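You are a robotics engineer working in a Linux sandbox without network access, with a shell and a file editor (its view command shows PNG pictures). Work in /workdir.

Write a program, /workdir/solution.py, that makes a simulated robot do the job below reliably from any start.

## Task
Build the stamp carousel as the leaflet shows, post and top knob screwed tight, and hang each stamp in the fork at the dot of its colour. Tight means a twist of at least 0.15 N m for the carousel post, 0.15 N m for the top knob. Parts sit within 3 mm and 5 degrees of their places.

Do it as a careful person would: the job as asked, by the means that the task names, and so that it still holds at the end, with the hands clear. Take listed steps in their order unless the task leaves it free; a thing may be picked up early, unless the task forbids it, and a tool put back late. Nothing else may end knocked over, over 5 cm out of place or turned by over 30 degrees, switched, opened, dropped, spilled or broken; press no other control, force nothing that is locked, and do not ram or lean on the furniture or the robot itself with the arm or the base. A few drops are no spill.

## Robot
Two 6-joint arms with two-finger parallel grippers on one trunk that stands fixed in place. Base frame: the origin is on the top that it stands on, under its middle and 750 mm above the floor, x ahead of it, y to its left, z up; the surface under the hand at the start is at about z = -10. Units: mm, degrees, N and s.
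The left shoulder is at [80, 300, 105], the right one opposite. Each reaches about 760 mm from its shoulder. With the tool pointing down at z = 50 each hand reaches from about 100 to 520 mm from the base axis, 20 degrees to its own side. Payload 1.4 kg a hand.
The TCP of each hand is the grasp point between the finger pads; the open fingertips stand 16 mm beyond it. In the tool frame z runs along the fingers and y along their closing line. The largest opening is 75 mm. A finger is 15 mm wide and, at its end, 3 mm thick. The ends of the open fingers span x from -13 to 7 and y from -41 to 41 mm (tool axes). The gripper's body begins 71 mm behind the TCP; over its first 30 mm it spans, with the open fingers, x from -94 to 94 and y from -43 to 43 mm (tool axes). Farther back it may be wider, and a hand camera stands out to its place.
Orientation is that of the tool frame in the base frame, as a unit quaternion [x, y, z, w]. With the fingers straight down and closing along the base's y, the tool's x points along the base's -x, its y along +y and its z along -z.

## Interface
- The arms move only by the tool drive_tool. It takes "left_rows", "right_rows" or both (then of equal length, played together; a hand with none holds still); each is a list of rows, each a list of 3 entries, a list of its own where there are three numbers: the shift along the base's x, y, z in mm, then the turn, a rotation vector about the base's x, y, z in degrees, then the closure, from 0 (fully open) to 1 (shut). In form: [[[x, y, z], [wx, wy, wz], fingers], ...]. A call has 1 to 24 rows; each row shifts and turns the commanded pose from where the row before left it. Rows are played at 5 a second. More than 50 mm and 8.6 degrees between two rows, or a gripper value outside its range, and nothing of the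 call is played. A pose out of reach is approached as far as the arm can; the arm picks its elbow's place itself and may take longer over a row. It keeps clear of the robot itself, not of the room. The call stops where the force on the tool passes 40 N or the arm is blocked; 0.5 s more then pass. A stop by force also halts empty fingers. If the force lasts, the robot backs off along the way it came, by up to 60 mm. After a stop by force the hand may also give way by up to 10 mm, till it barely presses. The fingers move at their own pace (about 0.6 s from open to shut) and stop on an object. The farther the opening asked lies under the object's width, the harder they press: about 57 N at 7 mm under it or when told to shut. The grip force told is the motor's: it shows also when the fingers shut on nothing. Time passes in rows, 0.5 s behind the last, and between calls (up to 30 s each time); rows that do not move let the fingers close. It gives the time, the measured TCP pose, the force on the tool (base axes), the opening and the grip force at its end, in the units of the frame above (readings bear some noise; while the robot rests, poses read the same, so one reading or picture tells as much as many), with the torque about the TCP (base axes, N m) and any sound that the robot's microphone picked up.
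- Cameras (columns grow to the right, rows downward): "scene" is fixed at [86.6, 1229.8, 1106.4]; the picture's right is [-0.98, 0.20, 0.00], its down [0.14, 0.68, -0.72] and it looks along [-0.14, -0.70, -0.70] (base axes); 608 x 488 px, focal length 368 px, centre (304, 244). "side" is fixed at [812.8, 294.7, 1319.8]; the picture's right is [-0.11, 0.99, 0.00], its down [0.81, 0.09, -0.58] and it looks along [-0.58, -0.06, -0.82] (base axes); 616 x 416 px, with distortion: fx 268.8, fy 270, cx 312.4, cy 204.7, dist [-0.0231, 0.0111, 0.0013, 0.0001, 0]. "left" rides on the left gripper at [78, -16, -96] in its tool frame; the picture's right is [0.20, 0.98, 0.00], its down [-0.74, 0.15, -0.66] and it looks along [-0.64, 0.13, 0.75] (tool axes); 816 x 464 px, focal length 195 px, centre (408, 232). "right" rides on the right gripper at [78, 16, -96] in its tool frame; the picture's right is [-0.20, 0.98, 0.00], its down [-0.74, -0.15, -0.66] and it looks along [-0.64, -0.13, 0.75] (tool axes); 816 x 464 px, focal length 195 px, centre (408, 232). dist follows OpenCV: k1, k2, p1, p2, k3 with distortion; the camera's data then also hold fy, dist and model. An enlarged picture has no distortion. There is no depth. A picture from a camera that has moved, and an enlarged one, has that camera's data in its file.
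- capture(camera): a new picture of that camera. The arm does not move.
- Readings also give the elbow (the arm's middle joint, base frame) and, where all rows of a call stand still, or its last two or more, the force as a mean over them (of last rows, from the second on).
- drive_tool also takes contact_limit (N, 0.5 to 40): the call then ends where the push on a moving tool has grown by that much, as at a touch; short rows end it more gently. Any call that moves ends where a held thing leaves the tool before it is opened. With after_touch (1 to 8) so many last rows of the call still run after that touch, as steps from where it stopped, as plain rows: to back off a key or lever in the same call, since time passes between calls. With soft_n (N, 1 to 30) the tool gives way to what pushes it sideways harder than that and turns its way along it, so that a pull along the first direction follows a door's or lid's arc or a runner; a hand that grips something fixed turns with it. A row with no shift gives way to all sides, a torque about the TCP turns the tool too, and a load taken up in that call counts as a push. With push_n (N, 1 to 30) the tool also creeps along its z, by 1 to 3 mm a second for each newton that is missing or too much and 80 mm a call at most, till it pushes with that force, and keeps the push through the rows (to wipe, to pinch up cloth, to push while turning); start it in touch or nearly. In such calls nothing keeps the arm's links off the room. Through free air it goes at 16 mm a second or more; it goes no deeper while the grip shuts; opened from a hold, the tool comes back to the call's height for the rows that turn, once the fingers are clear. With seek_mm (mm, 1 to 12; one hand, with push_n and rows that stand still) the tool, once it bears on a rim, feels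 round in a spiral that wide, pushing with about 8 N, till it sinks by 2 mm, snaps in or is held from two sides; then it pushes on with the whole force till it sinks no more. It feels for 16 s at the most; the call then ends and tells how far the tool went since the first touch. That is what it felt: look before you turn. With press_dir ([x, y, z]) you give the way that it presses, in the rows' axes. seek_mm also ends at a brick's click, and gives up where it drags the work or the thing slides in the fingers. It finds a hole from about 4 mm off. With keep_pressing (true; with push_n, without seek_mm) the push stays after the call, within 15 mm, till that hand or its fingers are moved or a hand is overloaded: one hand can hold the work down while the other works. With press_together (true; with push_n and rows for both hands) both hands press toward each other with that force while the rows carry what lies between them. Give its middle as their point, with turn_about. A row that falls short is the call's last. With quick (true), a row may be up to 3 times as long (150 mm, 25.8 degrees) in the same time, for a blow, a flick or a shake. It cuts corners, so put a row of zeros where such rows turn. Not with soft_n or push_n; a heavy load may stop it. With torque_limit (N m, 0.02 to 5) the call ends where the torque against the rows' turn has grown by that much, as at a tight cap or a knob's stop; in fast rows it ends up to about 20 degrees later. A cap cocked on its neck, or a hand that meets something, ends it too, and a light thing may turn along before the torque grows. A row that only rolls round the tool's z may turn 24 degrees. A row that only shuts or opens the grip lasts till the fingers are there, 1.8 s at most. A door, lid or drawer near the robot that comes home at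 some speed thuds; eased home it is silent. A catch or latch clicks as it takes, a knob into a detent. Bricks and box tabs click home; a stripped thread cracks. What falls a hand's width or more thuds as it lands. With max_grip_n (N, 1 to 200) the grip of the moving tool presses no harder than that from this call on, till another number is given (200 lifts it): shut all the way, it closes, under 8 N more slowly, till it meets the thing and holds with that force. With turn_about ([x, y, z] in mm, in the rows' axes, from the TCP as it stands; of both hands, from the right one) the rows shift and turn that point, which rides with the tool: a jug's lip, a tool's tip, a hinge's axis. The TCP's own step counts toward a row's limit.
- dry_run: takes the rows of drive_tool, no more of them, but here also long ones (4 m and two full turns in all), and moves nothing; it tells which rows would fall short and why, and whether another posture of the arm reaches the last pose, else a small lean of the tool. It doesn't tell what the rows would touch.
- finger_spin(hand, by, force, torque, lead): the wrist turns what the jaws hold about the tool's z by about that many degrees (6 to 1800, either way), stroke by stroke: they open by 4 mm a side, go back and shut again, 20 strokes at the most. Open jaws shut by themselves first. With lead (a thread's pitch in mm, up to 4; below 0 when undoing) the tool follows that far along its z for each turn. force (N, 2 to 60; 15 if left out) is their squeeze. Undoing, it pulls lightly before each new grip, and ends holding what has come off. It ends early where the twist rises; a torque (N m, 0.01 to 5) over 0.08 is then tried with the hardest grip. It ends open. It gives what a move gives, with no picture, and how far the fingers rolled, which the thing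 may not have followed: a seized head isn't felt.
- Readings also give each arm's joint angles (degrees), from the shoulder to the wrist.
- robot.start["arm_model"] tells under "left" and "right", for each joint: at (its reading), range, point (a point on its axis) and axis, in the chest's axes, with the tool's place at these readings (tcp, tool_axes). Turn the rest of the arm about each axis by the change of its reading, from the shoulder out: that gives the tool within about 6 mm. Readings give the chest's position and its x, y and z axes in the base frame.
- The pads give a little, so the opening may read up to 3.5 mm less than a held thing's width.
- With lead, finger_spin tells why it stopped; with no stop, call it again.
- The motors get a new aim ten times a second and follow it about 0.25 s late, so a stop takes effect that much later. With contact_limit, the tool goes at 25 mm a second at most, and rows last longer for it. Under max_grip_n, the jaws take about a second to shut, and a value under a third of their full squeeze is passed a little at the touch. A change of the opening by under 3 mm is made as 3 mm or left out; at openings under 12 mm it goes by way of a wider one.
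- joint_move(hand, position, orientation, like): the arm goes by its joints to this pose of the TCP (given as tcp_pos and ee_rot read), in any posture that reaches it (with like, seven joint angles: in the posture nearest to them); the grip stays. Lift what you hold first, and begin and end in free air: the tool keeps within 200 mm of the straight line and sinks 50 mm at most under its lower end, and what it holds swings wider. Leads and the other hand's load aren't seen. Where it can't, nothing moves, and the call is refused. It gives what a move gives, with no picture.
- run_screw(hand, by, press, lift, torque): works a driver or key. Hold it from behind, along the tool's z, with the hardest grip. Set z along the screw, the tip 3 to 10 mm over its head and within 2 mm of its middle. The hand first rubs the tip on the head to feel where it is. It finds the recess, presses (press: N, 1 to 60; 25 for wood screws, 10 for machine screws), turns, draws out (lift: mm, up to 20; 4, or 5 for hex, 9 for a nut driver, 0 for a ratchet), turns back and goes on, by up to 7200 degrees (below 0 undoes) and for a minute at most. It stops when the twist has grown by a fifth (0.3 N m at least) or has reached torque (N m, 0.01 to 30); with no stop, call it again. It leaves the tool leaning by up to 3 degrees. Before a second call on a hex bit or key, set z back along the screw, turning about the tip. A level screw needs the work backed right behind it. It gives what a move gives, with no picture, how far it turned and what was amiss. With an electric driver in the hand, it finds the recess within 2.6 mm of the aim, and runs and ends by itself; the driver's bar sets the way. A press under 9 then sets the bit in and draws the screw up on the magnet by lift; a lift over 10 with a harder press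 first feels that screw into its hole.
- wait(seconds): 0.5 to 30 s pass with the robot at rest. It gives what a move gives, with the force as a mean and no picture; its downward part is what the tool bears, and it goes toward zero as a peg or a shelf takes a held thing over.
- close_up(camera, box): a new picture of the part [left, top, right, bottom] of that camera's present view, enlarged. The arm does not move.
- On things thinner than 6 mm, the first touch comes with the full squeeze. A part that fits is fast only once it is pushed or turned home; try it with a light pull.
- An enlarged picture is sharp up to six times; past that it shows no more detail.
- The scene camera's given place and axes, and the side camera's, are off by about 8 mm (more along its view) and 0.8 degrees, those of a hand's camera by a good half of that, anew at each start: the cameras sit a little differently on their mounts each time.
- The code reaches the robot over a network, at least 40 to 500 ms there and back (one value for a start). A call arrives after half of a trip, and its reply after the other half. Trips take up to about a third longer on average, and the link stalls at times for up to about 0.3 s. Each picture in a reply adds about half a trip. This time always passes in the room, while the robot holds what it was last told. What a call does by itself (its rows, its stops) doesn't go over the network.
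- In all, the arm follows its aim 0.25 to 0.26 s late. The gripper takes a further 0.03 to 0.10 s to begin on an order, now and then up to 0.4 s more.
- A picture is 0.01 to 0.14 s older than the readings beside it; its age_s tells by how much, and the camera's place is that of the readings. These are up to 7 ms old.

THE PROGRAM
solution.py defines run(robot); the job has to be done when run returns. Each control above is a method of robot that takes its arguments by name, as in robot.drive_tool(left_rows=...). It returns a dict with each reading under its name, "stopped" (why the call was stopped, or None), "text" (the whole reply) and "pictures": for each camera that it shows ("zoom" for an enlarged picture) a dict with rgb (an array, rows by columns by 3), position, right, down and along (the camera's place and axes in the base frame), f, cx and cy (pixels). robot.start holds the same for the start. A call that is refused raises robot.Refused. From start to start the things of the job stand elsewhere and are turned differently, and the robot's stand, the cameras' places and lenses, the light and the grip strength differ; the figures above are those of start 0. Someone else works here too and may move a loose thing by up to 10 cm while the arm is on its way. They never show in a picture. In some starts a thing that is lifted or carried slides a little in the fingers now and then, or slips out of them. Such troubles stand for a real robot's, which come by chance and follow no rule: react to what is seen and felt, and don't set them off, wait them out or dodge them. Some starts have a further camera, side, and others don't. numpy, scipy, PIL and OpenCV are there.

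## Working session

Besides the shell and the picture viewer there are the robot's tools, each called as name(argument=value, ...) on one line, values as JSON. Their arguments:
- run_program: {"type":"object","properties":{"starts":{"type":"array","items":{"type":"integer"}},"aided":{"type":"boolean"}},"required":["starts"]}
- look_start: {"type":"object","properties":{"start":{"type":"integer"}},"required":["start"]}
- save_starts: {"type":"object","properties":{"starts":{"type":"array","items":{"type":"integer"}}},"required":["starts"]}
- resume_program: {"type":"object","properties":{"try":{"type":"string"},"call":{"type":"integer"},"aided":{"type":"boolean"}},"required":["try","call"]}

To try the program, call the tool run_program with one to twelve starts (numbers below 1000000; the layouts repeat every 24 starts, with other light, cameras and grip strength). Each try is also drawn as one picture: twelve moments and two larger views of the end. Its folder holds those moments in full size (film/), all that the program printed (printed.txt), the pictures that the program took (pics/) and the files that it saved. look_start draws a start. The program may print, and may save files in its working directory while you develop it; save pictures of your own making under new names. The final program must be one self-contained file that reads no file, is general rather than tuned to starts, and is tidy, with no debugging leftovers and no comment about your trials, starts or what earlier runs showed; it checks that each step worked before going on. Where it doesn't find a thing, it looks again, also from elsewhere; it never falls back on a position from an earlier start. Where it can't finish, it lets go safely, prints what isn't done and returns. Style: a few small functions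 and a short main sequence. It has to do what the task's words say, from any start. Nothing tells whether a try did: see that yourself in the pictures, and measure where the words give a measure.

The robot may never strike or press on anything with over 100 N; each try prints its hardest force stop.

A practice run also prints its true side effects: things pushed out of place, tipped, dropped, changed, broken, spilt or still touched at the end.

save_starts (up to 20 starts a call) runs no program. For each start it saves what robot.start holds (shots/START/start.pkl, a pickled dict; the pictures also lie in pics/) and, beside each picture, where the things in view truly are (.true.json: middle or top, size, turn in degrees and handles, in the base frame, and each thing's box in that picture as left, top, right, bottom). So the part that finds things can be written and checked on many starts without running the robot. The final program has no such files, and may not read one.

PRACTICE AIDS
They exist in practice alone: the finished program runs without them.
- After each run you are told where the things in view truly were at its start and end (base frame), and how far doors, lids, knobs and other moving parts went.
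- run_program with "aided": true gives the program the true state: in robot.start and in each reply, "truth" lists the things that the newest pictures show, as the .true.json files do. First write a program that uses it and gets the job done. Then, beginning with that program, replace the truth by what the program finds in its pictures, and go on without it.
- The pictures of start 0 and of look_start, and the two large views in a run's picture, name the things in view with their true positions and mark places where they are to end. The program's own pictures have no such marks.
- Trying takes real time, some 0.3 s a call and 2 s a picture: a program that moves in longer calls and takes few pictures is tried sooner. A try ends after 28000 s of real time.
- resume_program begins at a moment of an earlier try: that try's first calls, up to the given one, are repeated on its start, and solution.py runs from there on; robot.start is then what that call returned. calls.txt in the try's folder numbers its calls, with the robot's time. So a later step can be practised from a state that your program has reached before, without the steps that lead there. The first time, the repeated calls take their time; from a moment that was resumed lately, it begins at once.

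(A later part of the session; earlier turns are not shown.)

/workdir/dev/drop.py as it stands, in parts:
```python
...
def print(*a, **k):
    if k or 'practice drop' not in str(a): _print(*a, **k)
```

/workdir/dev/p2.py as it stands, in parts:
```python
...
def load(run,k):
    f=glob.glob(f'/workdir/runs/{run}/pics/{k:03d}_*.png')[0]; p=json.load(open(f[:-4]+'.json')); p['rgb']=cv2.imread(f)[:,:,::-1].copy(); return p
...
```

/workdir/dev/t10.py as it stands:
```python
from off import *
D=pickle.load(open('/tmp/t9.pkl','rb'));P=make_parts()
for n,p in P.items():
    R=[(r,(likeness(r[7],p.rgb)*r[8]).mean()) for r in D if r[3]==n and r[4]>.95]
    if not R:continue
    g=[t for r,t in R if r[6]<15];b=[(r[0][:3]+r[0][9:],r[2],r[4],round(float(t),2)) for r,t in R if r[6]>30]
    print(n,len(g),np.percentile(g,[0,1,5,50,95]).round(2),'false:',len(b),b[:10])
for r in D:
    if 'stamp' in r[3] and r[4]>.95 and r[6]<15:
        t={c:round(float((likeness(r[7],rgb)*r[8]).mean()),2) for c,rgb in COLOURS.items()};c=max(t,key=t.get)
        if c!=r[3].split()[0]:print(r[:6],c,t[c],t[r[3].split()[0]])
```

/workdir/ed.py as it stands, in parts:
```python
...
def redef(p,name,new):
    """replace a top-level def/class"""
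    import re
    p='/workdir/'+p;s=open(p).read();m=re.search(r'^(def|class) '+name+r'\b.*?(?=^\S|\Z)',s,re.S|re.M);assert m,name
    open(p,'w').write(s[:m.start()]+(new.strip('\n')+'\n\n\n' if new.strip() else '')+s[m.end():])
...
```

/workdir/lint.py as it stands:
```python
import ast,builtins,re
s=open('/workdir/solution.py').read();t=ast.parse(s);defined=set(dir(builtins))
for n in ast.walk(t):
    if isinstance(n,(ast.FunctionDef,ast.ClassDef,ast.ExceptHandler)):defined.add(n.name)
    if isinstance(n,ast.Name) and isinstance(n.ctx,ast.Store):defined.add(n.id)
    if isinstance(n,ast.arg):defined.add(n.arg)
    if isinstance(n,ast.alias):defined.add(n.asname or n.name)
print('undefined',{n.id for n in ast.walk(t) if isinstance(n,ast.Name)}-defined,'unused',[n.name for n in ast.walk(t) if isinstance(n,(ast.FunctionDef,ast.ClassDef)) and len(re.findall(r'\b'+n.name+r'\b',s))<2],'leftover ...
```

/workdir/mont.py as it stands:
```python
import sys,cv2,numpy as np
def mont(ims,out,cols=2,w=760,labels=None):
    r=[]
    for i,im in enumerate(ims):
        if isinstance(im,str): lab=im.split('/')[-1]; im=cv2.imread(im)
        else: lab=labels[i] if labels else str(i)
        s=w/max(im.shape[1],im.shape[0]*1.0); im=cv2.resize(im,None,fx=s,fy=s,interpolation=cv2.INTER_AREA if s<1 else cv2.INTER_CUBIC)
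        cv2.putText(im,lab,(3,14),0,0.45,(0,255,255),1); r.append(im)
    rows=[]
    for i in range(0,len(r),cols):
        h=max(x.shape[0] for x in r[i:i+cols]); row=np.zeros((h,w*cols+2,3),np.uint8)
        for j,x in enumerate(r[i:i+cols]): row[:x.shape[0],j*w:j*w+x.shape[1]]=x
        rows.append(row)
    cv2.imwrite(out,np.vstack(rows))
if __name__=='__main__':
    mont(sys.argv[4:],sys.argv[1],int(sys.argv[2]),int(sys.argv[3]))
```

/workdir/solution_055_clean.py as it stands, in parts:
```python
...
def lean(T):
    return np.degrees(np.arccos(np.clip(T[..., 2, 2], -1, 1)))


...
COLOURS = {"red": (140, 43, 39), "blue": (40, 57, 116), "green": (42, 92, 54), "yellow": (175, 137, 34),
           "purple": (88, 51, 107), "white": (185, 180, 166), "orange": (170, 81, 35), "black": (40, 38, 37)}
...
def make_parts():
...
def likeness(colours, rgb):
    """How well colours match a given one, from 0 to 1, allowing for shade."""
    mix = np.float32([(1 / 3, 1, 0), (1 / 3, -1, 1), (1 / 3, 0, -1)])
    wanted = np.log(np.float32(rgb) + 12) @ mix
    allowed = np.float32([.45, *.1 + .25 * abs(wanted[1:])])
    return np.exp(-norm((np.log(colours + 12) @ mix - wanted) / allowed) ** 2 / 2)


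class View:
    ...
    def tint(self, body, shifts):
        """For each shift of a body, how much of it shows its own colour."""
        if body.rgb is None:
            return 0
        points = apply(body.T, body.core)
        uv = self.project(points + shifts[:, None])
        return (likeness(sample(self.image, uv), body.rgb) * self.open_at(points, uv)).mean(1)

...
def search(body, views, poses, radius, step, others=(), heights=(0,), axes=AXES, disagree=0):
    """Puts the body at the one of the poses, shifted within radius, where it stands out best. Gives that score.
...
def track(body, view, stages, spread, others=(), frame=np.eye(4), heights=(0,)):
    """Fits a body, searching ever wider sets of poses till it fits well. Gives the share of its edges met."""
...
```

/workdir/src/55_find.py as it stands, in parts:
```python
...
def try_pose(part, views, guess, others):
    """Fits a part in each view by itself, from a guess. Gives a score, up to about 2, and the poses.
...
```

```bash
cd /workdir; cat src/60_skills.py
```

```text
# ---------------------------------------------------------------- handling

CARRYING_GRIP = 40
SHUT = 1


def close_view(arm, part):
    return View(arm, part.middle, max(2 * part.radius, part.height) + 28)


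def spins(part, angles):
    return turned(EZ, [0] if type(part) is Part else angles)


def refit(cell, arm, part):
    """Looks closely at a resting part and corrects its pose."""
    view, others, ghost = close_view(arm, part), cell.bodies(part), copy.copy(part)
    stages = [([part.T], 8), (part.T @ spins(part, np.arange(-18, 19, 6)), 16)]
    if track(ghost, view, stages, (5, 5, 2, 3, 3, 8), others) < .38:
        raise Trouble(f"the {part.name} is not where it was")
    if isinstance(part, Stamp) and label_vote(view, ghost, ghost.T) < -.2:
        raise Trouble(f"the {part.name} faces the other way")
    part.T = ghost.T
    if lean(part.T) < min(4, 150 / part.radius):
        part.T = aligned(part.T)
        fit(part, [view], (3, 3, 1, .3, .3, 4), others, 1)


def refit_stack(cell, arm):
    """Corrects the pose of what is built so far. The wheel may have spun, or tipped toward its stamps."""
    stand, wheel = Group(cell.stack(Part)), cell.wheel
    if wheel.mounted:
        group, view = Group(cell.stack(Wheel, Stamp)), View(arm, wheel.middle, 200)
        tilt, others = 3 if isinstance(cell.handled, Stamp) else .25, cell.loose() + cell.stack(Part)
        stages = [([wheel.T], 3), (np.vstack(tipped(aligned(wheel.T), tilt)[:, None] @ spins(wheel, [-3, 0, 3])), 4),
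                  (wheel.T @ spins(wheel, np.arange(-15, 16, 3)), 10), ([wheel.T], 18)]
    else:
        group, view = stand, View(arm, cell.stack(Part)[:2][-1].middle, 140)
        tilt, others, stages = .25, cell.loose(), [([stand.T], 8), ([stand.T], 16)]
    before = group.T
    if track(group, view, stages, (4, 4, 2, tilt, tilt, 3 if wheel.mounted else .01), others) < .35:
        group.T = before
        raise Trouble("the carousel is not where it was")
    if wheel.mounted:
        stand.T = pose(wheel.T[:3, 3] - before[:3, 3]) @ stand.T


def measure_load(cell, arm):
    """Looks at how the held part sits in the fingers, where it may have slid, swung or spun.

    A stamp's spin shows only in its block, and is left alone while the wheel hides that."""
    part, view = arm.load, close_view(arm, arm.load)
    block = apply(part.T, grid(range(-18, 19, 6), (-8, 0, 8), (5, 17)))
    spin = .3 if isinstance(part, Stamp) and cell.wheel.hides(block, view.eye).mean() > .45 else 6
    swings = view.tool @ turned(EY, np.arange(-16, 17, 4), 10 * EZ) @ pose(-10 * EZ) @ part.in_hand
    spun = spins(part, spin * np.linspace(-2, 2, 7))
    stages = [([part.T], 1.5), ([part.T], 8), (part.T @ spun, 8), (np.vstack(swings[:, None] @ spun), 8)]
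    pads = view.tool @ turned(EX, 90)
    share = track(part, view, stages, (2, 2, .5, spin / 3, spin, 5), cell.stack(Wheel, Stamp), pads, (-1, 0, 1))
    if share < .34 or not arm.pinches(part):
        raise Trouble(f"the {part.name} has slipped")
    part.in_hand = inv(view.tool) @ part.T


def reach_for(cell, arm, part, hold):
    """Brings the open fingers round a part. Gives the hold, which does not follow the roll of a lying part."""
    cell.handled, arm.opening, expected = part, part.width + 16, part.T
    travel(cell, arm, arm.solve(part.T @ backed(hold, part)))
    if part.mounted:
        refit_stack(cell, arm)
    else:
        refit(cell, arm, part)
    if lean(part.T) > 60:
        hold = turned(EZ, bearing((inv(part.T) @ expected)[:3, 0])) @ hold
    arm.settle(part.T @ backed(hold, part), 2.5)
    arm.line(lifted(part.T @ hold, 4), .2)
    arm.settle(part.T @ hold, 2.2)
    return hold


def pinch(arm, part, force):
    arm.grip(0, force)
    if not arm.pinches(part):
        raise Trouble(f"missed the {part.name}")


def clasp(cell, arm, part, hold):
    hold = reach_for(cell, arm, part, hold)
    offset = apply(inv(part.T @ hold), arm.tool[:3, 3])
    pinch(arm, part, CARRYING_GRIP)
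    arm.load, part.in_hand, part.mounted = part, inv(hold @ pose(offset * (1, 0, 1))), False


def pick(cell, arm, part, hold):
    clasp(cell, arm, part, hold)
    arm.line(lifting(arm.tool)[-1])
    measure_load(cell, arm)


def hover(arm, T, tolerance=2):
    """Brings the held part to a nearby pose."""
    arm.settle(T @ inv(arm.load.in_hand), tolerance)


def touch_down(arm, goal):
    """Eases the tool down toward a pose till it bears on something. Gives the height that is left."""
    before, left = np.inf, arm.tool[2, 3] - goal[2, 3]
    while -4 < left < before - 3:
        arm.rock(lifted(goal, left - 7))
        before, left = left, arm.tool[2, 3] - goal[2, 3]
    return left


def lower(arm, T, margin=2.7):
    """Lowers the held part, hopping round in a spiral while it is caught. Tells whether it rests at the pose."""
    goal = T @ inv(arm.load.in_hand)
    left = touch_down(arm, goal)
    for hop in range(1, 14):
        if left < margin:
            break
        aside = pose(hop ** .5 * heading(137.5 * hop)) @ goal
        arm.rock(lifted(aside, left + 2))
        left = touch_down(arm, aside)
    return -1.5 * margin < left < margin


def release(arm, part):
    arm.load = None
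    arm.grip(part.width + 12)
    arm.haven = part.T @ backed(inv(part.T) @ arm.tool, part)
    arm.line(arm.haven)


def put_down(cell, arm, T):
    part = arm.load
    travel(cell, arm, arm.solve(lifting(T)[-1] @ inv(part.in_hand)))
    with suppress(Trouble):
        measure_load(cell, arm)
    hover(arm, lifted(T, 7), 3)
    lower(arm, T)
    part.T = T
    release(arm, part)
    refit(cell, arm, part)


def leave_load(cell, arm):
    """Puts the held part down on a free spot, standing or lying as it is held, and as level as the arm allows."""
    part, lying = arm.load, lean(arm.load.T) > 45
    spots = islice(free_spots(cell, part, max(part.radius, lying * part.height / 2)), 20)
    swings = turned(arm.tool[:3, 1], [0, -10, 10, -20, 20]) @ (part.T if lying else aligned(part.T))
    for T, spot in product(swings, spots):
        poses = laid(part, T, spot @ turned(EZ, TURNS))
        q = arm.solve(np.array(lifting(poses)) @ inv(part.in_hand))
        room = np.minimum(arm.slack(q), clearance(cell, arm, q, part.width + 12, cell.bodies(part))).min(0)
        if room.max() > 3:
            return put_down(cell, arm, poses[np.where(room > 3, norm(q[0] - arm.q), np.inf).argmin()])
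    raise Trouble(f"no place to leave the {part.name}")


def aside_options(cell, part, leaving):
    """Poses on free spots, standing or lying, with the costs of taking a part there and on to the grasps of leaving."""
    taking, lying = grasp_costs(cell, part, lifting(part.T)), lean(part.T) > 60
    attitudes = [part.T, turned(EX, 106)] if lean(part.T) > 130 else [part.T]
    spots = free_spots(cell, part, max(part.radius, lying * part.height / 2))
    for rank, spot in enumerate(islice(spots, 12 if taking.min() < np.inf else 0)):
        upright = grasp_costs(cell, part, lifting(spot))
        onward = pairings(upright, upright if leaving is None else leaving).min((1, 2, 3), keepdims=True).clip(max=99)
        onward = onward[-np.arange(len(TURNS))] if isinstance(part, Stamp) and leaving is not None else onward.min()
        yield pairings(taking, upright) + onward + rank / 2, spot
        for attitude in attitudes if lying and rank < 4 else []:
            for T in laid(part, attitude, spot @ turned(EZ, TURNS[::3])):
                there = grasp_costs(cell, part, lifting(T))
                rest = min((pairings(there, upright) + onward).min(), 110 + lean(T)) + rank / 2
                yield pairings(taking, there)[:1 if isinstance(part, Stamp) else None] + rest, T


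def drag_options(cell, shape, lump):
    """Short ways from the ends and the middle of a shape toward the open, with the costs of moving it along them.

    What is pinched is raised over the boards' edges; what is pushed has to keep off them."""
    ground, pushed = apply(shape.T, shape.outline)[:, 2].min(), lump.radius == SHUT
    spine = apply(shape.T, np.outer(np.linspace(.05, 1, 7), shape.height * EZ)) * (1, 1, 0) + ground * EZ
    for start, step in product(spine[1::2], 25 * heading(TURNS[::2])):
        places = start + np.outer(range(4), step + EZ)
        kerbs = [board.beside(places) for board in cell.boards if pushed and ground < BOARD / 2]
        room = np.min([open_room(cell, places, lump), -cell.desk.beside(places) - 60, *kerbs], 0)
        if room.min() < min(room[0], shape.height / 2):
            continue
        swept = open_room(cell, np.linspace(spine, spine + 3 * step, 7), lump)
        snags = np.mean(swept.min(0) < np.minimum(swept[0] - 1, shape.radius))
        stretch = min(abs(norm(places[-1] - arm.mount[:3, 3]) - 350) for arm in cell.arms if arm.ready)
        rims = np.array([board.beside(spine + 3 * step) for board in cell.boards])
        if pushed:
            places -= step
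        else:
            places = places[[0, 0, 1, 2, 3, 3]] + np.outer([0, 1, 1, 1, 1, 0], (BOARD + 3) * EZ)
            places[-1, 2] = 3 + BOARD * (rims.min() < shape.radius)
        behind = max(0, 150 - places[-1, 0])
        awkward = 300 * snags + stretch / 8 + behind - min(room[-1], 90) - min(abs(rims).min(), shape.radius)
        yield grasp_costs(cell, lump, pose(places), shape)[None] + awkward, pose(places)


def drag_out(cell, part):
    """Moves a part that cannot be grasped as it rests: drags it by any hold, or else pushes it with shut fingers."""
    shape = copy.copy(part)
    part.lose()
    for radius in (14, 22, 31, SHUT):
        lump = Part(part.name, [(radius, 0), (radius, 20)], pinch=9)
        with suppress(NoWay):
            way, arm, tilt, turn = cheapest(cell, *drag_options(cell, shape, lump))
            hold, arm.opening = grasp(lump, tilt, turn), lump.width + 12
            travel(cell, arm, arm.solve(way[0] @ backed(hold, lump)))
            with suppress(Trouble):
                expected = shape.middle
                refit(cell, arm, shape)
                way = pose(shape.middle - expected) @ way
            arm.settle(way[0] @ hold, 2.5)
            arm.grip(0, 15)
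            arm.through(way[1:] @ hold, .15)
            lump.T, part.lost_at = way[-1], way[-1, :3, 3]
            return release(arm, lump)


def set_aside(cell, part, leaving=None):
    """Stands a part on a free spot, fit for the grasps of leaving; or at least lays it there more handily."""
    try:
        T, arm, tilt, turn = cheapest(cell, *aside_options(cell, part, leaving))
    except NoWay:
        if part is not cell.wheel:
            drag_out(cell, part)
        raise
    pick(cell, arm, part, grasp(part, tilt, turn))
    put_down(cell, arm, T)


def clear_round(cell, point, radius, *staying):
    for part in cell.loose():
        if part not in staying and norm((part.middle - point)[:2]) < radius + part.radius:
            set_aside(cell, part)


def sight_stack(cell, arm, tool):
    """Looks at the stack from the very pose that the hand will have when its load hides it."""
    travel(cell, arm, arm.solve(tool))
    arm.settle(tool, 4)
    refit_stack(cell, arm)


def poor_sight(part):
    """Costs of the tilts at which the camera sees a small part end on, or the fork for a stamp edge on."""
    end_on = 25 * (abs(TILTS + 40) < 20) * (part.name not in ("post", "wheel"))
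    return (end_on + 2 * (TILTS - 28).clip(0) * isinstance(part, Stamp))[:, None]


def fetch(cell, part, way):
    """Carries a part to the far end of its way, changing grasp or arm if it must. Gives the arm and the spin."""
    for relays in range(4):
        leaving = grasp_costs(cell, part, way) + poor_sight(part)
        if np.isinf(leaving.min()):
            break
        costs = pairings(grasp_costs(cell, part, lifting(part.T)), leaving)[:1 if isinstance(part, Stamp) else None]
        if costs.min() < leaving.min() + 20 * (1 + relays):
            spin, arm, tilt, turn = cheapest(cell, (costs, np.eye(4)))
            if part is cell.wheel:
                sight_stack(cell, arm, way[-1] @ spin @ grasp(part, tilt, turn))
            pick(cell, arm, part, grasp(part, tilt, turn))
            travel(cell, arm, arm.solve(way[-1] @ spin @ inv(part.in_hand)))
            return arm, spin
        set_aside(cell, part, leaving)
    raise Trouble(f"no way to bring the {part.name} to its place")
```

```bash
cd /workdir/dev; timeout 300 python3 t10.py; cat off.py; cat rec.py
```

```text
post 206 [0.17 0.19 0.22 0.45 0.72] false: 0 []
collar 184 [0.33 0.48 0.56 0.7  0.83] false: 2 [('050355', 98, 1.87, 0.65), ('050355', 99, 1.87, 0.59)]
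spacer 162 [0.37 0.39 0.51 0.71 0.92] false: 0 []
knob 174 [0.39 0.4  0.46 0.69 0.86] false: 22 [('050361', 197, 1.49, 0.81), ('050361', 198, 1.49, 0.59), ('050361', 208, 1.43, 0.8), ('050361', 209, 1.43, 0.55), ('050361', 219, 1.36, 0.78), ('050361', 220, 1.36, 0.65), ('050361', 229, 1.39, 0.78), ('050361', 230, 1.39, 0.5), ('050361', 240, 1.38, 0.78), ('050361', 241, 1.38, 0.45)]
red stamp 178 [0.18 0.21 0.26 0.42 0.63] false: 0 []
blue stamp 190 [0.19 0.21 0.27 0.49 0.68] false: 2 [('050357', 59, 1.31, 0.0), ('050357', 60, 1.31, 0.0)]
green stamp 176 [0.27 0.28 0.36 0.55 0.73] false: 0 []
yellow stamp 156 [0.29 0.32 0.4  0.58 0.75] false: 0 []
purple stamp 174 [0.1  0.16 0.28 0.53 0.79] false: 0 []
white stamp 156 [0.22 0.23 0.29 0.56 0.77] false: 0 []
orange stamp 196 [0.27 0.3  0.33 0.5  0.7 ] false: 10 [('050357', 415, 1.34, 0.0), ('050357', 416, 1.34, 0.0), ('050357', 417, 1.32, 0.0), ('050357', 418, 1.32, 0.0), ('050357', 419, 1.35, 0.0), ('050357', 420, 1.35, 0.0), ('056365', 45, 1.42, 0.0), ('056365', 46, 1.42, 0.0), ('056389', 46, 1.36, 0.0), ('056389', 47, 1.36, 0.0)]
black stamp 136 [0.21 0.22 0.25 0.36 0.45] false: 8 [('050355', 49, 0.98, 0.77), ('050355', 50, 0.98, 0.69), ('050355', 55, 1.01, 0.71), ('050355', 56, 1.01, 0.89), ('050361', 51, 1.0, 0.8), ('050361', 52, 1.0, 0.86), ('05319', 51, 1.04, 0.74), ('05319', 52, 1.04, 0.82)]
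('050_start362', 121, 55, 'white stamp', 1.27, 0.9) black 0.33 0.23
('051_start362', 118, 54, 'white stamp', 1.25, 1.0) black 0.34 0.22
import sys,glob,pickle,os,json,time
sys.path.insert(0,'/workdir');sys.path.insert(0,'/workdir/dev')
for f in sorted(glob.glob('/workdir/src/*.py')): exec(compile(open(f).read(),f,'exec'))
from mont import mont
def wrap(angle): return (angle + 180) % 360 - 180
np.set_printoptions(precision=2,suppress=True,linewidth=220)
def oldlog(n): return pickle.load(open(sorted(glob.glob(f'/workdir/runs/{n}*'))[-1]+'/log.pkl','rb'))
class Fake:
    def __init__(s,l):
        n=l['cam'];s.l=l;s.start={n+'_tcp_pos':l['p'],n+'_ee_rot':Rotation.from_matrix(l['R']).as_quat(),n+'_finger_gap':l['gap']}
    def capture(s,camera): return {'pictures':{camera:s.l}}
def oldview(l): return View(Arm(Fake(l),l['cam'],{}))
def draw(v,bodies=(),others=(),mask=True,im=None,col=(0,255,0)):
    im=(255*(v.image[:,:,::-1]/255)**.75).astype(np.uint8).copy() if im is None else im
    if mask: im[cv2.morphologyEx(v.free,cv2.MORPH_GRADIENT,np.ones((2,2),np.uint8))>0]=(255,0,255)
    for b in bodies:
        for u in v.project(v.edges(b,[*bodies,*others])[0]): cv2.circle(im,tuple((u*16).astype(int)),14,col,-1,cv2.LINE_AA,4)
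    return im
def records(run):
    d=sorted(glob.glob(f'/workdir/runs/{run}'))[-1];R=[]
    with open(d+'/rec.pkl','rb') as f:
        while 1:
            try:R.append(pickle.load(f))
            except EOFError:break
    files=[f for f in sorted(glob.glob(d+'/pics/*.png'),key=lambda f:int(os.path.basename(f).split('_')[0]))]
    shots=[p for n,name,kw,r in R[1:] for p in r['pictures'].values()]
    for p,f in zip(shots,files[len(files)-len(shots):]):p['file']=f
    for k,p in R[0][3]['pictures'].items():p['file']=d+f'/pics/000_{k}.png'
    return R
def withrgb(r): return dict(r,pictures={k:dict(p,rgb=cv2.imread(p['file'])[:,:,::-1].copy()) for k,p in r['pictures'].items()})
def tp(r,n):return pose(r[n+'_tcp_pos'],Rotation.from_quat(r[n+'_ee_rot']).as_rotvec(degrees=True))
def cp(p):return pose(p['position'],Rotation.from_matrix(np.array([p['right'],p['down'],p['along']]).T).as_rotvec(degrees=True))
def truths(R):
    T={}
    for n,name,kw,r in R:
        for t in r.get('truth') or []:
            if 'centre' in t and t['centre'][2]>-50:T.setdefault(t['name'],t)
    return T
class Stills:
    """serves the recorded pictures of one standstill"""
    def __init__(s,R): s.start=withrgb(R[0][3])
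    def capture(s,camera): return withrgb(s.now[0][1])
    def close_up(s,camera,box): return withrgb(min([x for x in s.now if 'box' in x[0]],key=lambda x:abs(np.array(x[0]['box'])-box).sum())[1]) if len(s.now)>1 else {'pictures':{'zoom':s.capture(camera)['pictures'][camera]}}
def refine_shape(make,p0,sigma,items,reaches=(2,1.5,1,.7,.5,.5,.4)):
    """items: [views, T, spread, others]"""
    p=np.array(p0,float);sigma=np.array(sigma,float)
    for mm in reaches:
        H=np.diag(1/sigma**2);g=H@(p0-p);sh=[]
        for it in items:
            views,T,spread,others=it;b=make(p);b.T=T;sh.append(fit(b,views,spread,others,reach=max(mm,.5))[0]);T=it[1]=b.T;rows=[]
            for v in views:
                step=max(6/v.scale(T[:3,3]),norm(b.bounds[1]-b.bounds[0])/150)*1.0137;eye=apply(inv(T),v.eye)
                P,A=joined(b.edges(eye,step));ok=v.shows(apply(T,P),[b,*others]);Pw=apply(T,P)[ok];Aw=A[ok]@T[:3,:3].T
                px=np.clip(mm*v.scale(T[:3,3]),2,30);off,clear,J=v.match(Pw,Aw,T[:3,3],px);uv,nn=v.trace(Pw,Aw);K=[]
                for i in range(len(p)):
                    P2=joined(make(p+1e-4*np.eye(len(p))[i]).edges(eye,step))[0]
                    K.append(((v.project(apply(T,P2)[ok])-uv)*nn).sum(1)*1e4 if len(P2)==len(P) else 0*off)
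                w=np.sqrt(clear/(px/4)**2/(1+(off/(px/4))**2)/6);rows.append(w[:,None]*np.c_[J,np.array(K).T,off])
            M=np.vstack(rows);M=M.T@M;M[:6,:6]+=np.diag(1/np.square(spread,dtype=float));S=M[6:,6:]-M[6:,:6]@np.linalg.solve(M[:6,:6],M[:6,6:])
            H+=S[:-1,:-1];g+=S[:-1,-1]
        p+=np.linalg.solve(H,g)*1.3
    print('shape',p,'+-',np.sqrt(np.diag(inv(H))),'share',np.mean(sh).round(2),len(sh));return p
def loadall(f):
    R=[]
    with open(f,'rb') as g:
        while 1:
            try:R.append(pickle.load(g))
            except EOFError:return R
class FixedArm:
    def __init__(s,pic,T,tool,gap):s.robot=s;s.name='x';s.balance=1;s.pic=pic;s.motors=s.play=None;s.gap=gap;s.camera=inv(tool)@T;s.t=tool
    def capture(s,camera):return {'pictures':{'x':s.pic}}
    def tool_at(s,*a):return s.t
_RC={}
def view_of(run,n,T,tool,gap):
    if run not in _RC:_RC[run]={x[0]:x[3] for x in records(run)}
    return View(FixedArm(list(withrgb(_RC[run][n])['pictures'].values())[0],T,tool,gap))
def fits_of(runs,name,minshare=0):
    for run in runs:
        for k,bodies,views,share,others in loadall(sorted(glob.glob(f'/workdir/runs/{run}'))[-1]+'/fits.pkl'):
            for n,T in bodies:
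                if n.endswith(name) and share>=minshare:
                    P=make_parts();O=[]
                    for m,U in others+bodies:
                        if m in P and m!=n:P[m].T=U;O.append(P[m])
                    yield run,k,[view_of(run,*v) for v in views[-2:]],T,O
def crop(v,b,im,m=1.25):
    u=v.project(apply(b.T,grid(*b.bounds.T)));c=(u.min(0)+u.max(0))/2;h=int(np.ptp(u,axis=0).max()/2*m)
    return cv2.getRectSubPix(im,(2*h,2*h),tuple(map(float,c)))
def replay_survey(run):
    """calibrated whole views of a recorded survey (cached)"""
    cache=f'/workdir/runs/{run}/survey.pkl';R=records(run);rob=Stills(R);cell=Cell(rob);P=cell.parts
    if not os.path.exists(cache):
        stands=[];out=[]
        for n,name,kw,r in R[1:]:
            if name=='capture':stands.append([])
            if r['pictures'] and stands:stands[-1].append((kw,r,n))
        for arm in cell.arms:
            n=arm.name;M=inv(tp(R[0][3],n))@cp(R[0][3]['pictures'][n]);fing=None;S=[];VV=[]
            for st in [s for s in stands if s[0][0]['camera']==n][:9]:
                st=[x for x in st if x[2]<st[0][2]+4]+[(R[st[0][2]-1][2],R[st[0][2]-1][3],0)]*(R[st[0][2]-1][1]=='close_up')
                rob.now=st;m=joints(inv(arm.nominal_mount)@cp(list(st[-1][1]['pictures'].values())[0])@inv(M));arm.play=np.clip(m-arm.motors,-1,1);arm.motors=m
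                if fing is None:fing=sight_fingers(arm);calibrate(arm,fing,[],[])
                v=View(arm);VV.append(v);v.n=st[0][2]
                S+=filter(None,[sight_landmark(arm,v,b,sp) for b,sp in((P['wheel'],spot_wheel),(P['foot'],spot_foot))])
                v.state=(joints(inv(arm.nominal_mount)@cp(st[0][1]['pictures'][n])@inv(M)),arm.play)
                calibrate(arm,fing,S,[b for b in(P['wheel'],P['foot']) if b.T is not None and n=='left'])
            for v in VV:v.locate();out.append((v.n,v.T,v.tool,v.gap))
            print(run,n,[(s.body.name[0],twist_between(s.body.T,arm.tool_at(*s.state)@arm.camera@s.seen)[2].round(1)) for s in S])
        pickle.dump((out,P['wheel'].T,P['foot'].T),open(cache,'wb'))
    out,P['wheel'].T,P['foot'].T=pickle.load(open(cache,'rb'));T=truths(R);f,w=T['carousel foot'],T['stamp wheel']
    a=wrap(bearing(P['wheel'].T[:3,3]-P['foot'].T[:3,3])-bearing(np.subtract(w['centre'],f['centre'])))
    G=turned(EZ,a,P['foot'].T[:3,3])@pose(-np.array([*f['centre'][:2],f['foot_top_z'][0]]))
    for t in T.values():t['at']=apply(G,t['centre']);t['turn']=t['yaw']+a
    views=[view_of(run,*v) for v in out]
    for v,o in zip(views,out):v.arm.name=list(_RC[run][o[0]]['pictures'])[0]
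    for arm in cell.arms:
        V=[v for v in views if v.arm.name==arm.name]
        if V:arm.balance=130/np.ma.median(colours_at(V,apply(P['wheel'].T,circle(4*EZ,56,9)[0])),(0,1)).filled(130)
        for v in V:v.image*=arm.balance
    _RC.clear();return cell,views,T
def zooms(run,name):
    D=pickle.load(open(f'/workdir/runs/{run}/out.pkl','rb'));V=[]
    for n,arm,v in D['views']:
        if n==name:V.append(view_of(run,*v));V[-1].image*=D['balance'][arm];V[-1].arm.name=arm
    t=D['truth'].get(name)
    if t:
        t['at']=apply(D['G'],t['centre']);t['T']=D['G']@turned(EZ,t['yaw'],(*t['centre'][:2],t['foot_top_z'][0]))
    return V,t
def revive(s, robot=None, made=None):
    made = {} if made is None else made
    if isinstance(s, tuple) and len(s) == 4 and isinstance(s[0], str) and s[0] == 'obj':
        if s[2] not in made:
            o = made[s[2]] = object.__new__(globals()[s[1]]); vars(o).update(revive(s[3], robot, made))
            if s[1] == 'Arm': o.robot = robot
            if getattr(o,'name','') in make_parts():
                keep={k:vars(o)[k] for k in('T','in_hand','mounted') if k in vars(o)};o.__dict__=dict(vars(make_parts()[o.name]),**keep)
        return made[s[2]]
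    if isinstance(s, list): return [revive(x, robot, made) for x in s]
    if isinstance(s, dict): return {k: revive(v, robot, made) for k, v in s.items()}
    return s
def states(run): return loadall(f'/workdir/runs/{run}/states.pkl')
def notes(run): return {x[0]:x for x in loadall(f'/workdir/runs/{run}/fits.pkl')}
def note_view(run,x):
    v=view_of(run,*x[2][-1]);v.image*=x[7][-1];v.n=x[2][-1][0];return v


# ================================================================ practice harness
import pickle as _pk, time as _time, traceback as _tb, os as _os
np.set_printoptions(precision=2, suppress=True, linewidth=250)
cv2.setNumThreads(1)
def wrap(angle): return (angle + 180) % 360 - 180
def log(*a):
    with open('log.txt', 'a') as f: print(f'[{_R.n} {_R.clock:.0f}s cpu{_time.process_time():.0f}]', *a, file=f)
class Rec:
    def __init__(s, robot):
        s.robot, s.start, s.Refused, s.n, s.clock, s.truth = robot, robot.start, robot.Refused, 0, robot.start['clock'], {}
        s.keep('start', {}, s.start)
    def keep(s, name, kw, r):
        s.clock = r.get('clock', s.clock); s.last = r
        for t in r.get('truth') or []:
            if 'centre' in t and t['centre'][2] > -50: s.truth[t['name']] = t
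        slim = dict(r); slim['pictures'] = {k: {a: b for a, b in p.items() if a != 'rgb'} for k, p in (r.get('pictures') or {}).items()}
        with open('rec.pkl', 'ab') as f: _pk.dump((s.n, name, kw, slim), f)
        extra = [l for l in r['text'].split('\n') if l and not l.startswith(('left_', 'right_', 'chest', 'head pan', 'clock', 'left joints allow', 'right joints allow'))]
        if extra and name not in ('capture', 'close_up', 'start'): log('TEXT', name, ' | '.join(extra)[:400])
    def __getattr__(s, name):
        def call(**kw):
            s.n += 1
            r = getattr(s.robot, name)(**kw); s.keep(name, kw, r); return r
        return call
def harness(main):
    def run(robot):
        global _R
        _R = Rec(robot)
        try: main(_R)
        except Exception: log(_tb.format_exc()); print(_tb.format_exc()[-300:])
        log('END')
    return run
def draw(v, bodies=(), others=()):
    im = (255 * (v.image[:, :, ::-1] / 255) ** .75).astype(np.uint8).copy()
    im[cv2.morphologyEx(v.free, cv2.MORPH_GRADIENT, np.ones((2, 2), np.uint8)) > 0] = (255, 0, 255)
    for b in bodies:
        for u in v.project(v.edges(b, [*bodies, *others])[0]): cv2.circle(im, tuple((u * 16).astype(int)), 14, (0, 255, 0), -1, cv2.LINE_AA, 4)
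    return im
```

```bash
cd /workdir/dev; cat > t11.py <<'EOF'
from off import *
D=pickle.load(open('/tmp/t9.pkl','rb'))
names=list(COLOURS)
print(names)
for c in names:
    R=np.array([[(likeness(r[7],rgb)*r[8]).mean() for rgb in COLOURS.values()] for r in D if r[3]==c+' stamp' and r[4]>.95 and r[6]<15])
    i=names.index(c)
    print(f'{c:7s} max',R.max(0).round(2),' rel max',(R/R.max(1,keepdims=True)).max(0).round(2),'own rel min',(R[:,i]/R.max(1)).min().round(2))
EOF
python3 t11.py
```

```text
['red', 'blue', 'green', 'yellow', 'purple', 'white', 'orange', 'black']
red     max [0.7  0.   0.   0.03 0.03 0.08 0.09 0.03]  rel max [1.   0.   0.01 0.15 0.05 0.18 0.24 0.12] own rel min 1.0
blue    max [0.04 0.76 0.   0.04 0.02 0.11 0.04 0.1 ]  rel max [0.22 1.   0.01 0.19 0.04 0.26 0.2  0.47] own rel min 1.0
green   max [0.   0.   0.87 0.02 0.   0.16 0.02 0.11]  rel max [0.01 0.   1.   0.04 0.   0.27 0.04 0.25] own rel min 1.0
yellow  max [0.   0.   0.   0.85 0.   0.08 0.09 0.02]  rel max [0.01 0.   0.01 1.   0.   0.16 0.24 0.05] own rel min 1.0
purple  max [0.04 0.05 0.   0.03 0.88 0.04 0.03 0.06]  rel max [0.23 0.5  0.01 0.15 1.   0.41 0.19 0.56] own rel min 1.0
white   max [0.03 0.   0.01 0.03 0.   0.87 0.03 0.34]  rel max [0.1  0.02 0.02 0.12 0.01 1.   0.14 1.  ] own rel min 0.65
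orange  max [0.08 0.   0.   0.04 0.01 0.1  0.79 0.08]  rel max [0.29 0.   0.   0.09 0.03 0.26 1.   0.16] own rel min 1.0
black   max [0.01 0.06 0.   0.02 0.   0.04 0.04 0.55]  rel max [0.02 0.13 0.01 0.06 0.   0.11 0.09 1.  ] own rel min 1.0
```

```bash
cd /workdir/dev; cat > t12.py <<'EOF'
from off import *
D=pickle.load(open('/tmp/t9.pkl','rb'));P=make_parts()
G={}
for r in D:G.setdefault((r[0],r[1],r[3]),[]).append(r)
print(Counter(len(v) for v in G.values()))
own=[];cross=[]
for k,v in G.items():
    if v[0][4]>.95 and v[0][6]<15:
        own.append((round(float(max((likeness(r[7],P[k[2]].rgb)*r[8]).mean() for r in v)),2),k,v[0][5]))
        if 'stamp' in k[2]:
            for c,rgb in COLOURS.items():
                if c!=k[2].split()[0]:cross.append((round(float(max((likeness(r[7],rgb)*r[8]).mean() for r in v)),2),c,k))
print(sorted(own)[:12]);print(sorted(cross)[-12:],len(cross))
EOF
python3 t12.py
```

```text
Counter({2: 998, 4: 14, 6: 11, 10: 9, 8: 2})
[(0.23, ('050_start355', 72, 'post'), 0.2), (0.23, ('050_start363', 1591, 'red stamp'), 103.5), (0.23, ('056_start389', 71, 'post'), 0.4), (0.24, ('051_start348', 170, 'post'), 0.3), (0.25, ('050_start356', 36, 'post'), 0.3), (0.25, ('051_start364', 72, 'post'), 0.3), (0.26, ('050_start354', 36, 'post'), 0.3), (0.26, ('050_start359', 73, 'post'), 0.5), (0.26, ('050_start359', 231, 'post'), 0.3), (0.26, ('051_start341', 230, 'post'), 0.3), (0.27, ('050_start364', 72, 'post'), 0.4), (0.27, ('051_start351', 84, 'black stamp'), 0.2)]
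[(0.22, 'black', ('050_start363', 2172, 'white stamp')), (0.22, 'black', ('051_start344', 835, 'white stamp')), (0.22, 'black', ('053_start6', 102, 'white stamp')), (0.23, 'black', ('051_start362', 1055, 'white stamp')), (0.23, 'black', ('054_start21', 65, 'white stamp')), (0.24, 'black', ('053_start374', 66, 'white stamp')), (0.26, 'black', ('050_start361', 104, 'white stamp')), (0.27, 'black', ('043_start325', 61, 'white stamp')), (0.27, 'black', ('050_start355', 104, 'white stamp')), (0.3, 'black', ('054_start12', 62, 'white stamp')), (0.33, 'black', ('050_start362', 121, 'white stamp')), (0.34, 'black', ('051_start362', 118, 'white stamp'))] 4550
```

```bash
cd /workdir; diff -r src src_bak55 && echo "src unchanged"; cmp solution.py solution_055_clean.py && echo "solution = 055"; ls runs | tail -4
```

```text
src unchanged
solution = 055
055_start388
055_start389
056_start365
056_start389
```

```bash
cd /workdir; cat > /tmp/e57.py <<'EOF'
from ed import *
redef('src/55_find.py','try_pose','''def try_pose(part, views, guess, others):
    """Fits a part in each view by itself, from a guess. Gives a score, up to about 2, and the poses.

    The right shape counts for nothing where no view shows the part's colour on it.
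    Where poses look alike, standing goes before lying, and lying before leaning."""
    scores, poses, coloured, tilt = [], [], False, 4 if lean(guess) > 1 else .7
    for view in views:
        share = track(part, view, [([guess], 11)], (3, 3, 3, tilt, tilt, 8), others)
        scores.append(share + search(part, [view], [part.T], 0, 1, others) - tilt / 40)
        poses.append(part.T)
        coloured |= view.tint(part, np.zeros((1, 3)))[0] > .15
    return coloured * np.mean(scores) - .1 * (1 < lean(guess) < 45), poses[np.argmax(scores)], poses
''')
EOF
cat ed.py | head -30
```

```text
def sub(p,*pairs):
    p='/workdir/'+p;s=open(p).read()
    for a,b in zip(pairs[::2],pairs[1::2]):
        assert s.count(a)==1,(p,a,s.count(a));s=s.replace(a,b)
    open(p,'w').write(s)
def redef(p,name,new):
    """replace a top-level def/class"""
    import re
    p='/workdir/'+p;s=open(p).read();m=re.search(r'^(def|class) '+name+r'\b.*?(?=^\S|\Z)',s,re.S|re.M);assert m,name
    open(p,'w').write(s[:m.start()]+(new.strip('\n')+'\n\n\n' if new.strip() else '')+s[m.end():])
def method(p,name,new,nth=0):
    """replace a method"""
    import re
    p='/workdir/'+p;s=open(p).read();m=list(re.finditer(r'^    def '+name+r'\b.*?\n(?=\n    \S|\n\n|\n*\Z)',s,re.S|re.M))[nth]
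    open(p,'w').write(s[:m.start()]+(new.strip('\n')+'\n'+s[m.end():] if new.strip() else s[m.end()+1:]))
```

```bash
cd /workdir; PYTHONPATH=/workdir python3 /tmp/e57.py; diff -r src src_bak55; cat mk.sh; ./mk.sh src/*.py; python3 lint.py; awk 'length>120' solution.py; cp solution.py solution_058_clean.py; ./mk.sh src/*.py dev/rec.py dev/aid.py dev/full.py; cat dev/full.py; grep -h "orange" runs/056_start389/log.txt | head -20 | cut -c1-200
```

```text
diff -r src/55_find.py src_bak55/55_find.py
54d53
<     The right shape counts for nothing where no view shows the part's colour on it.
56c55
<     scores, poses, coloured, tilt = [], [], False, 4 if lean(guess) > 1 else .7
---
>     scores, poses, tilt = [], [], 4 if lean(guess) > 1 else .7
61,62c60
<         coloured |= view.tint(part, np.zeros((1, 3)))[0] > .15
<     return coloured * np.mean(scores) - .1 * (1 < lean(guess) < 45), poses[np.argmax(scores)], poses
---
>     return np.mean(scores) - .1 * (1 < lean(guess) < 45), poses[np.argmax(scores)], poses
#!/bin/bash
cd /workdir; cat "$@" > solution.py; python3 -m py_compile solution.py
undefined set() unused ['run'] leftovers []
run = harness(run)
[65 72s cpu9] find_parts 18 ['post', 'collar', 'spacer', 'knob', 'red stamp', 'blue stamp', 'green stamp', 'yellow stamp', 'purple stamp', 'white stamp', 'orange stamp', 'black stamp']
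[99 164s cpu49] examine orange stamp [184. -28.  12.] off 442.0 no votes [0.0, 0.0]
[99 164s cpu49] #42 examine orange stamp 0.43 at [201.9 -73.6  23.2] lean 100.5 moved [ 0.  0.  0. -0.  0.  0.] err [134. 403. -12.] y103 t0
[99 164s cpu49] #43 examine orange stamp 0.43 at [207.8 -86.9  23.5] lean 106.3 moved [ 0.  0.  0.  0. -0. -0.] err [141. 390. -15.] y86 t0
[104 182s cpu59] examine orange stamp [257. 174.  20.] off 657.0 no votes [0.0, 0.61]
[104 182s cpu59] #44 examine orange stamp 0.49 at [253.2 235.4  22. ] lean 78.9 moved [ 0.  0.  0. -0. -0.  0.] err [201. 657.  -2.] y154 t0
[104 182s cpu59] #45 examine orange stamp 0.49 at [257.5 222.8  20.8] lean 78.2 moved [ 0.  0.  0.  0. -0. -0.] err [204. 645.  -3.] y153 t0
[109 201s cpu69] examine orange stamp [ 347. -398.   20.] off 298.0 FOUND err [301.  42.   8.] y-141 t0 lean 0 votes [0.66, 0.31]
[109 201s cpu69] #46 examine orange stamp 1.36 at [ 358.2 -411.9    5. ] lean 0.2 moved [ 0.  0.  0. -0.  0.  0.] err [304.  39.   5.] y-141 t0
[109 201s cpu69] #47 examine orange stamp 1.36 at [ 359.3 -406.7    4.3] lean 0.3 moved [ 0.  0.  0.  0. -0.  0.] err [305.  44.   4.] y-141 t0
[746 1996s cpu175] BEGIN install orange stamp
[749 2003s cpu176] #194 refit orange stamp 0.04 at [ 355.1 -414.6    8.4] lean 1.1 moved [-0.3 -5.9  0.1  0.6 -0.5  3. ] err [301.  36.   8.] y-138 t0
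[749 2003s cpu176] TROUBLE the orange stamp is not where it was ['install', 'hang', 'fetch', 'pick', 'clasp', 'reach_for', 'refit']
[749 2003s cpu176] BEGIN recover orange stamp
[762 2015s cpu177] #201 check_seat orange stamp 0.12 at [263.8 -57.1  42.5] lean 2.2 moved [ 0.  0.  0. -0.  0.  0.] err [209. 393.  43.] y-0 t0
[762 2015s cpu177] seat orange stamp False False score 0.22
[766 2020s cpu178] #204 check_seat orange stamp 0.13 at [267.7 -42.9  42.4] lean 2.3 moved [ 0.  0.  0. -0.  0.  0.] err [213. 408.  42.] y-0 t0
[766 2020s cpu178] seat orange stamp False False score 0.15
[769 2023s cpu178] #206 check_seat orange stamp 0.20 at [263.3 -66.4  42.5] lean 2.3 moved [ 0.  0.  0. -0.  0. -0.] err [208. 384.  42.] y-0 t0
[769 2023s cpu178] seat orange stamp False False score 0.17
```

```bash
cd /workdir; grep -c "coloured" solution.py solution_058_clean.py; tail -2 solution.py; tail -2 solution_058_clean.py
```

```text
solution.py:3
solution_058_clean.py:3
    log('SQUARE', stamp.name, r, f"turn {bearing((inv(fork(cell, stamp)) @ stamp.T)[:3, 0]):.1f} true {true_turn(stamp)}", [(float(l.argmax() / 2 - 90), round(float(l.max()), 2)) for l in L], _S['votes'], f'calls {_R.n - n0} {_R.clock - t0:.0f}s', _by(1)); return r
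run = harness(run)
    left = ", ".join(part.name for part in undone(cell))
    print(f"Not done: {left}" if left else "The carousel is built and all stamps hang.")
```

run_program(starts=[389,365], aided=true)

```text
start 389: the program ran to its end; ended at 2584 s after 969 calls; force stops 0; side effects: none; picture: runs/057_start389/film.png
truly, at the start (base frame, mm): carousel foot middle [233.0, -124.0, 14.0], turned -91.0 degrees; red urgent stamp middle [277.0, -377.0, 38.0], turned -87.0 degrees; blue copy stamp middle [172.0, -230.0, 30.0], turned -114.0 degrees; green paid stamp middle [349.0, -406.0, 38.0], turned 67.0 degrees; yellow draft stamp middle [154.0, -307.0, 38.0], turned -87.0 degrees; purple filed stamp middle [225.0, -414.0, 38.0], turned 174.0 degrees; white sent stamp middle [312.0, -226.0, 30.0], turned -66.0 degrees; orange void stamp middle [49.0, -448.0, 30.0], turned -152.0 degrees; black checked stamp middle [233.0, -230.0, 30.0], turned 22.0 degrees; stamp wheel middle [260.0, 134.0, 17.0], turned -87.0 degrees; nylon spacer middle [113.0, 118.0, 13.0], turned -30.0 degrees; carousel post middle [351.0, 29.0, 59.0], turned -87.0 degrees; top knob middle [136.0, 172.0, 20.0], turned 74.0 degrees; stamp board middle [245.0, -341.0, 4.0], turned -87.0 degrees; carousel leaflet middle [513.0, -110.0, 133.0], turned -89.0 degrees; carousel parts board middle [235.0, 114.0, 9.0], turned -87.0 degrees
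truly, at the end (base frame, mm): carousel foot middle [233.0, -124.0, 14.0], turned -91.0 degrees; red urgent stamp middle [170.0, -98.0, 71.0], turned -113.0 degrees; blue copy stamp middle [170.0, -150.0, 71.0], turned -68.0 degrees; green paid stamp middle [207.0, -185.0, 71.0], turned -21.0 degrees; yellow draft stamp middle [258.0, -186.0, 71.0], turned 25.0 degrees; purple filed stamp middle [295.0, -149.0, 71.0], turned 68.0 degrees; white sent stamp middle [294.0, -97.0, 71.0], turned 113.0 degrees; orange void stamp middle [259.0, -61.0, 71.0], turned 158.0 degrees; black checked stamp middle [207.0, -62.0, 71.0], turned -158.0 degrees; stamp wheel middle [233.0, -124.0, 89.0], turned -112.0 degrees; nylon spacer middle [233.0, -124.0, 103.0], turned -78.0 degrees; carousel post middle [233.0, -124.0, 67.0], turned -88.0 degrees; top knob middle [233.0, -124.0, 121.0], turned -3.0 degrees; stamp board middle [245.0, -341.0, 4.0], turned -87.0 degrees; carousel parts board middle [235.0, 114.0, 9.0], turned -88.0 degrees; carousel leaflet middle [513.0, -110.0, 133.0], turned -89.0 degrees
The post is tightened with 0.28 N m.
The knob is tightened with 0.50 N m.
Setback with the yellow stamp: out of reach
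The carousel is built and all stamps hang.

start 365: the program ran to its end; ended at 2520 s after 990 calls; force stops 0; side effects: none; picture: runs/057_start365/film.png
truly, at the start (base frame, mm): carousel foot middle [233.0, -124.0, 13.0], turned -91.0 degrees; brass collar middle [175.0, -30.0, 5.0], turned -122.0 degrees; red urgent stamp middle [277.0, -377.0, 37.0], turned -87.0 degrees; blue copy stamp middle [172.0, -230.0, 29.0], turned -114.0 degrees; green paid stamp middle [349.0, -406.0, 37.0], turned 67.0 degrees; yellow draft stamp middle [154.0, -307.0, 37.0], turned -87.0 degrees; white sent stamp middle [312.0, -226.0, 29.0], turned -66.0 degrees; orange void stamp middle [49.0, -448.0, 29.0], turned -152.0 degrees; black checked stamp middle [233.0, -230.0, 29.0], turned 22.0 degrees; stamp wheel middle [260.0, 134.0, 17.0], turned -87.0 degrees; nylon spacer middle [113.0, 118.0, 12.0], turned -30.0 degrees; carousel post middle [351.0, 29.0, 58.0], turned -87.0 degrees; top knob middle [136.0, 172.0, 20.0], turned 74.0 degrees; stamp board middle [245.0, -341.0, 3.0], turned -87.0 degrees; carousel leaflet middle [513.0, -110.0, 132.0], turned -89.0 degrees; carousel parts board middle [235.0, 114.0, 9.0], turned -87.0 degrees
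truly, at the end (base frame, mm): carousel foot middle [232.0, -124.0, 13.0], turned -91.0 degrees; red urgent stamp middle [170.0, -100.0, 70.0], turned -112.0 degrees; blue copy stamp middle [170.0, -151.0, 70.0], turned -66.0 degrees; green paid stamp middle [208.0, -186.0, 70.0], turned -21.0 degrees; yellow draft stamp middle [260.0, -185.0, 70.0], turned 24.0 degrees; purple filed stamp middle [295.0, -148.0, 70.0], turned 68.0 degrees; white sent stamp middle [294.0, -96.0, 70.0], turned 114.0 degrees; orange void stamp middle [257.0, -61.0, 70.0], turned 159.0 degrees; black checked stamp middle [205.0, -62.0, 70.0], turned -157.0 degrees; stamp wheel middle [232.0, -124.0, 88.0], turned -112.0 degrees; nylon spacer middle [233.0, -124.0, 102.0], turned -74.0 degrees; carousel post middle [232.0, -124.0, 66.0], turned -101.0 degrees; top knob middle [232.0, -124.0, 120.0], turned -20.0 degrees; stamp board middle [245.0, -340.0, 3.0], turned -87.0 degrees; carousel parts board middle [235.0, 115.0, 9.0], turned -87.0 degrees; carousel leaflet middle [513.0, -110.0, 132.0], turned -89.0 degrees
truly, parts that move: brown postal box front bottom flap turns from 90 (shut) to 0 (open) degrees: 0 at the start, 0 to 0 on the way, 0 at the end
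The post is tightened with 0.28 N m.
The knob is tightened with 0.53 N m.
Setback with the yellow stamp: out of reach
Setback with the yellow stamp: out of reach
The carousel is built and all stamps hang.
```

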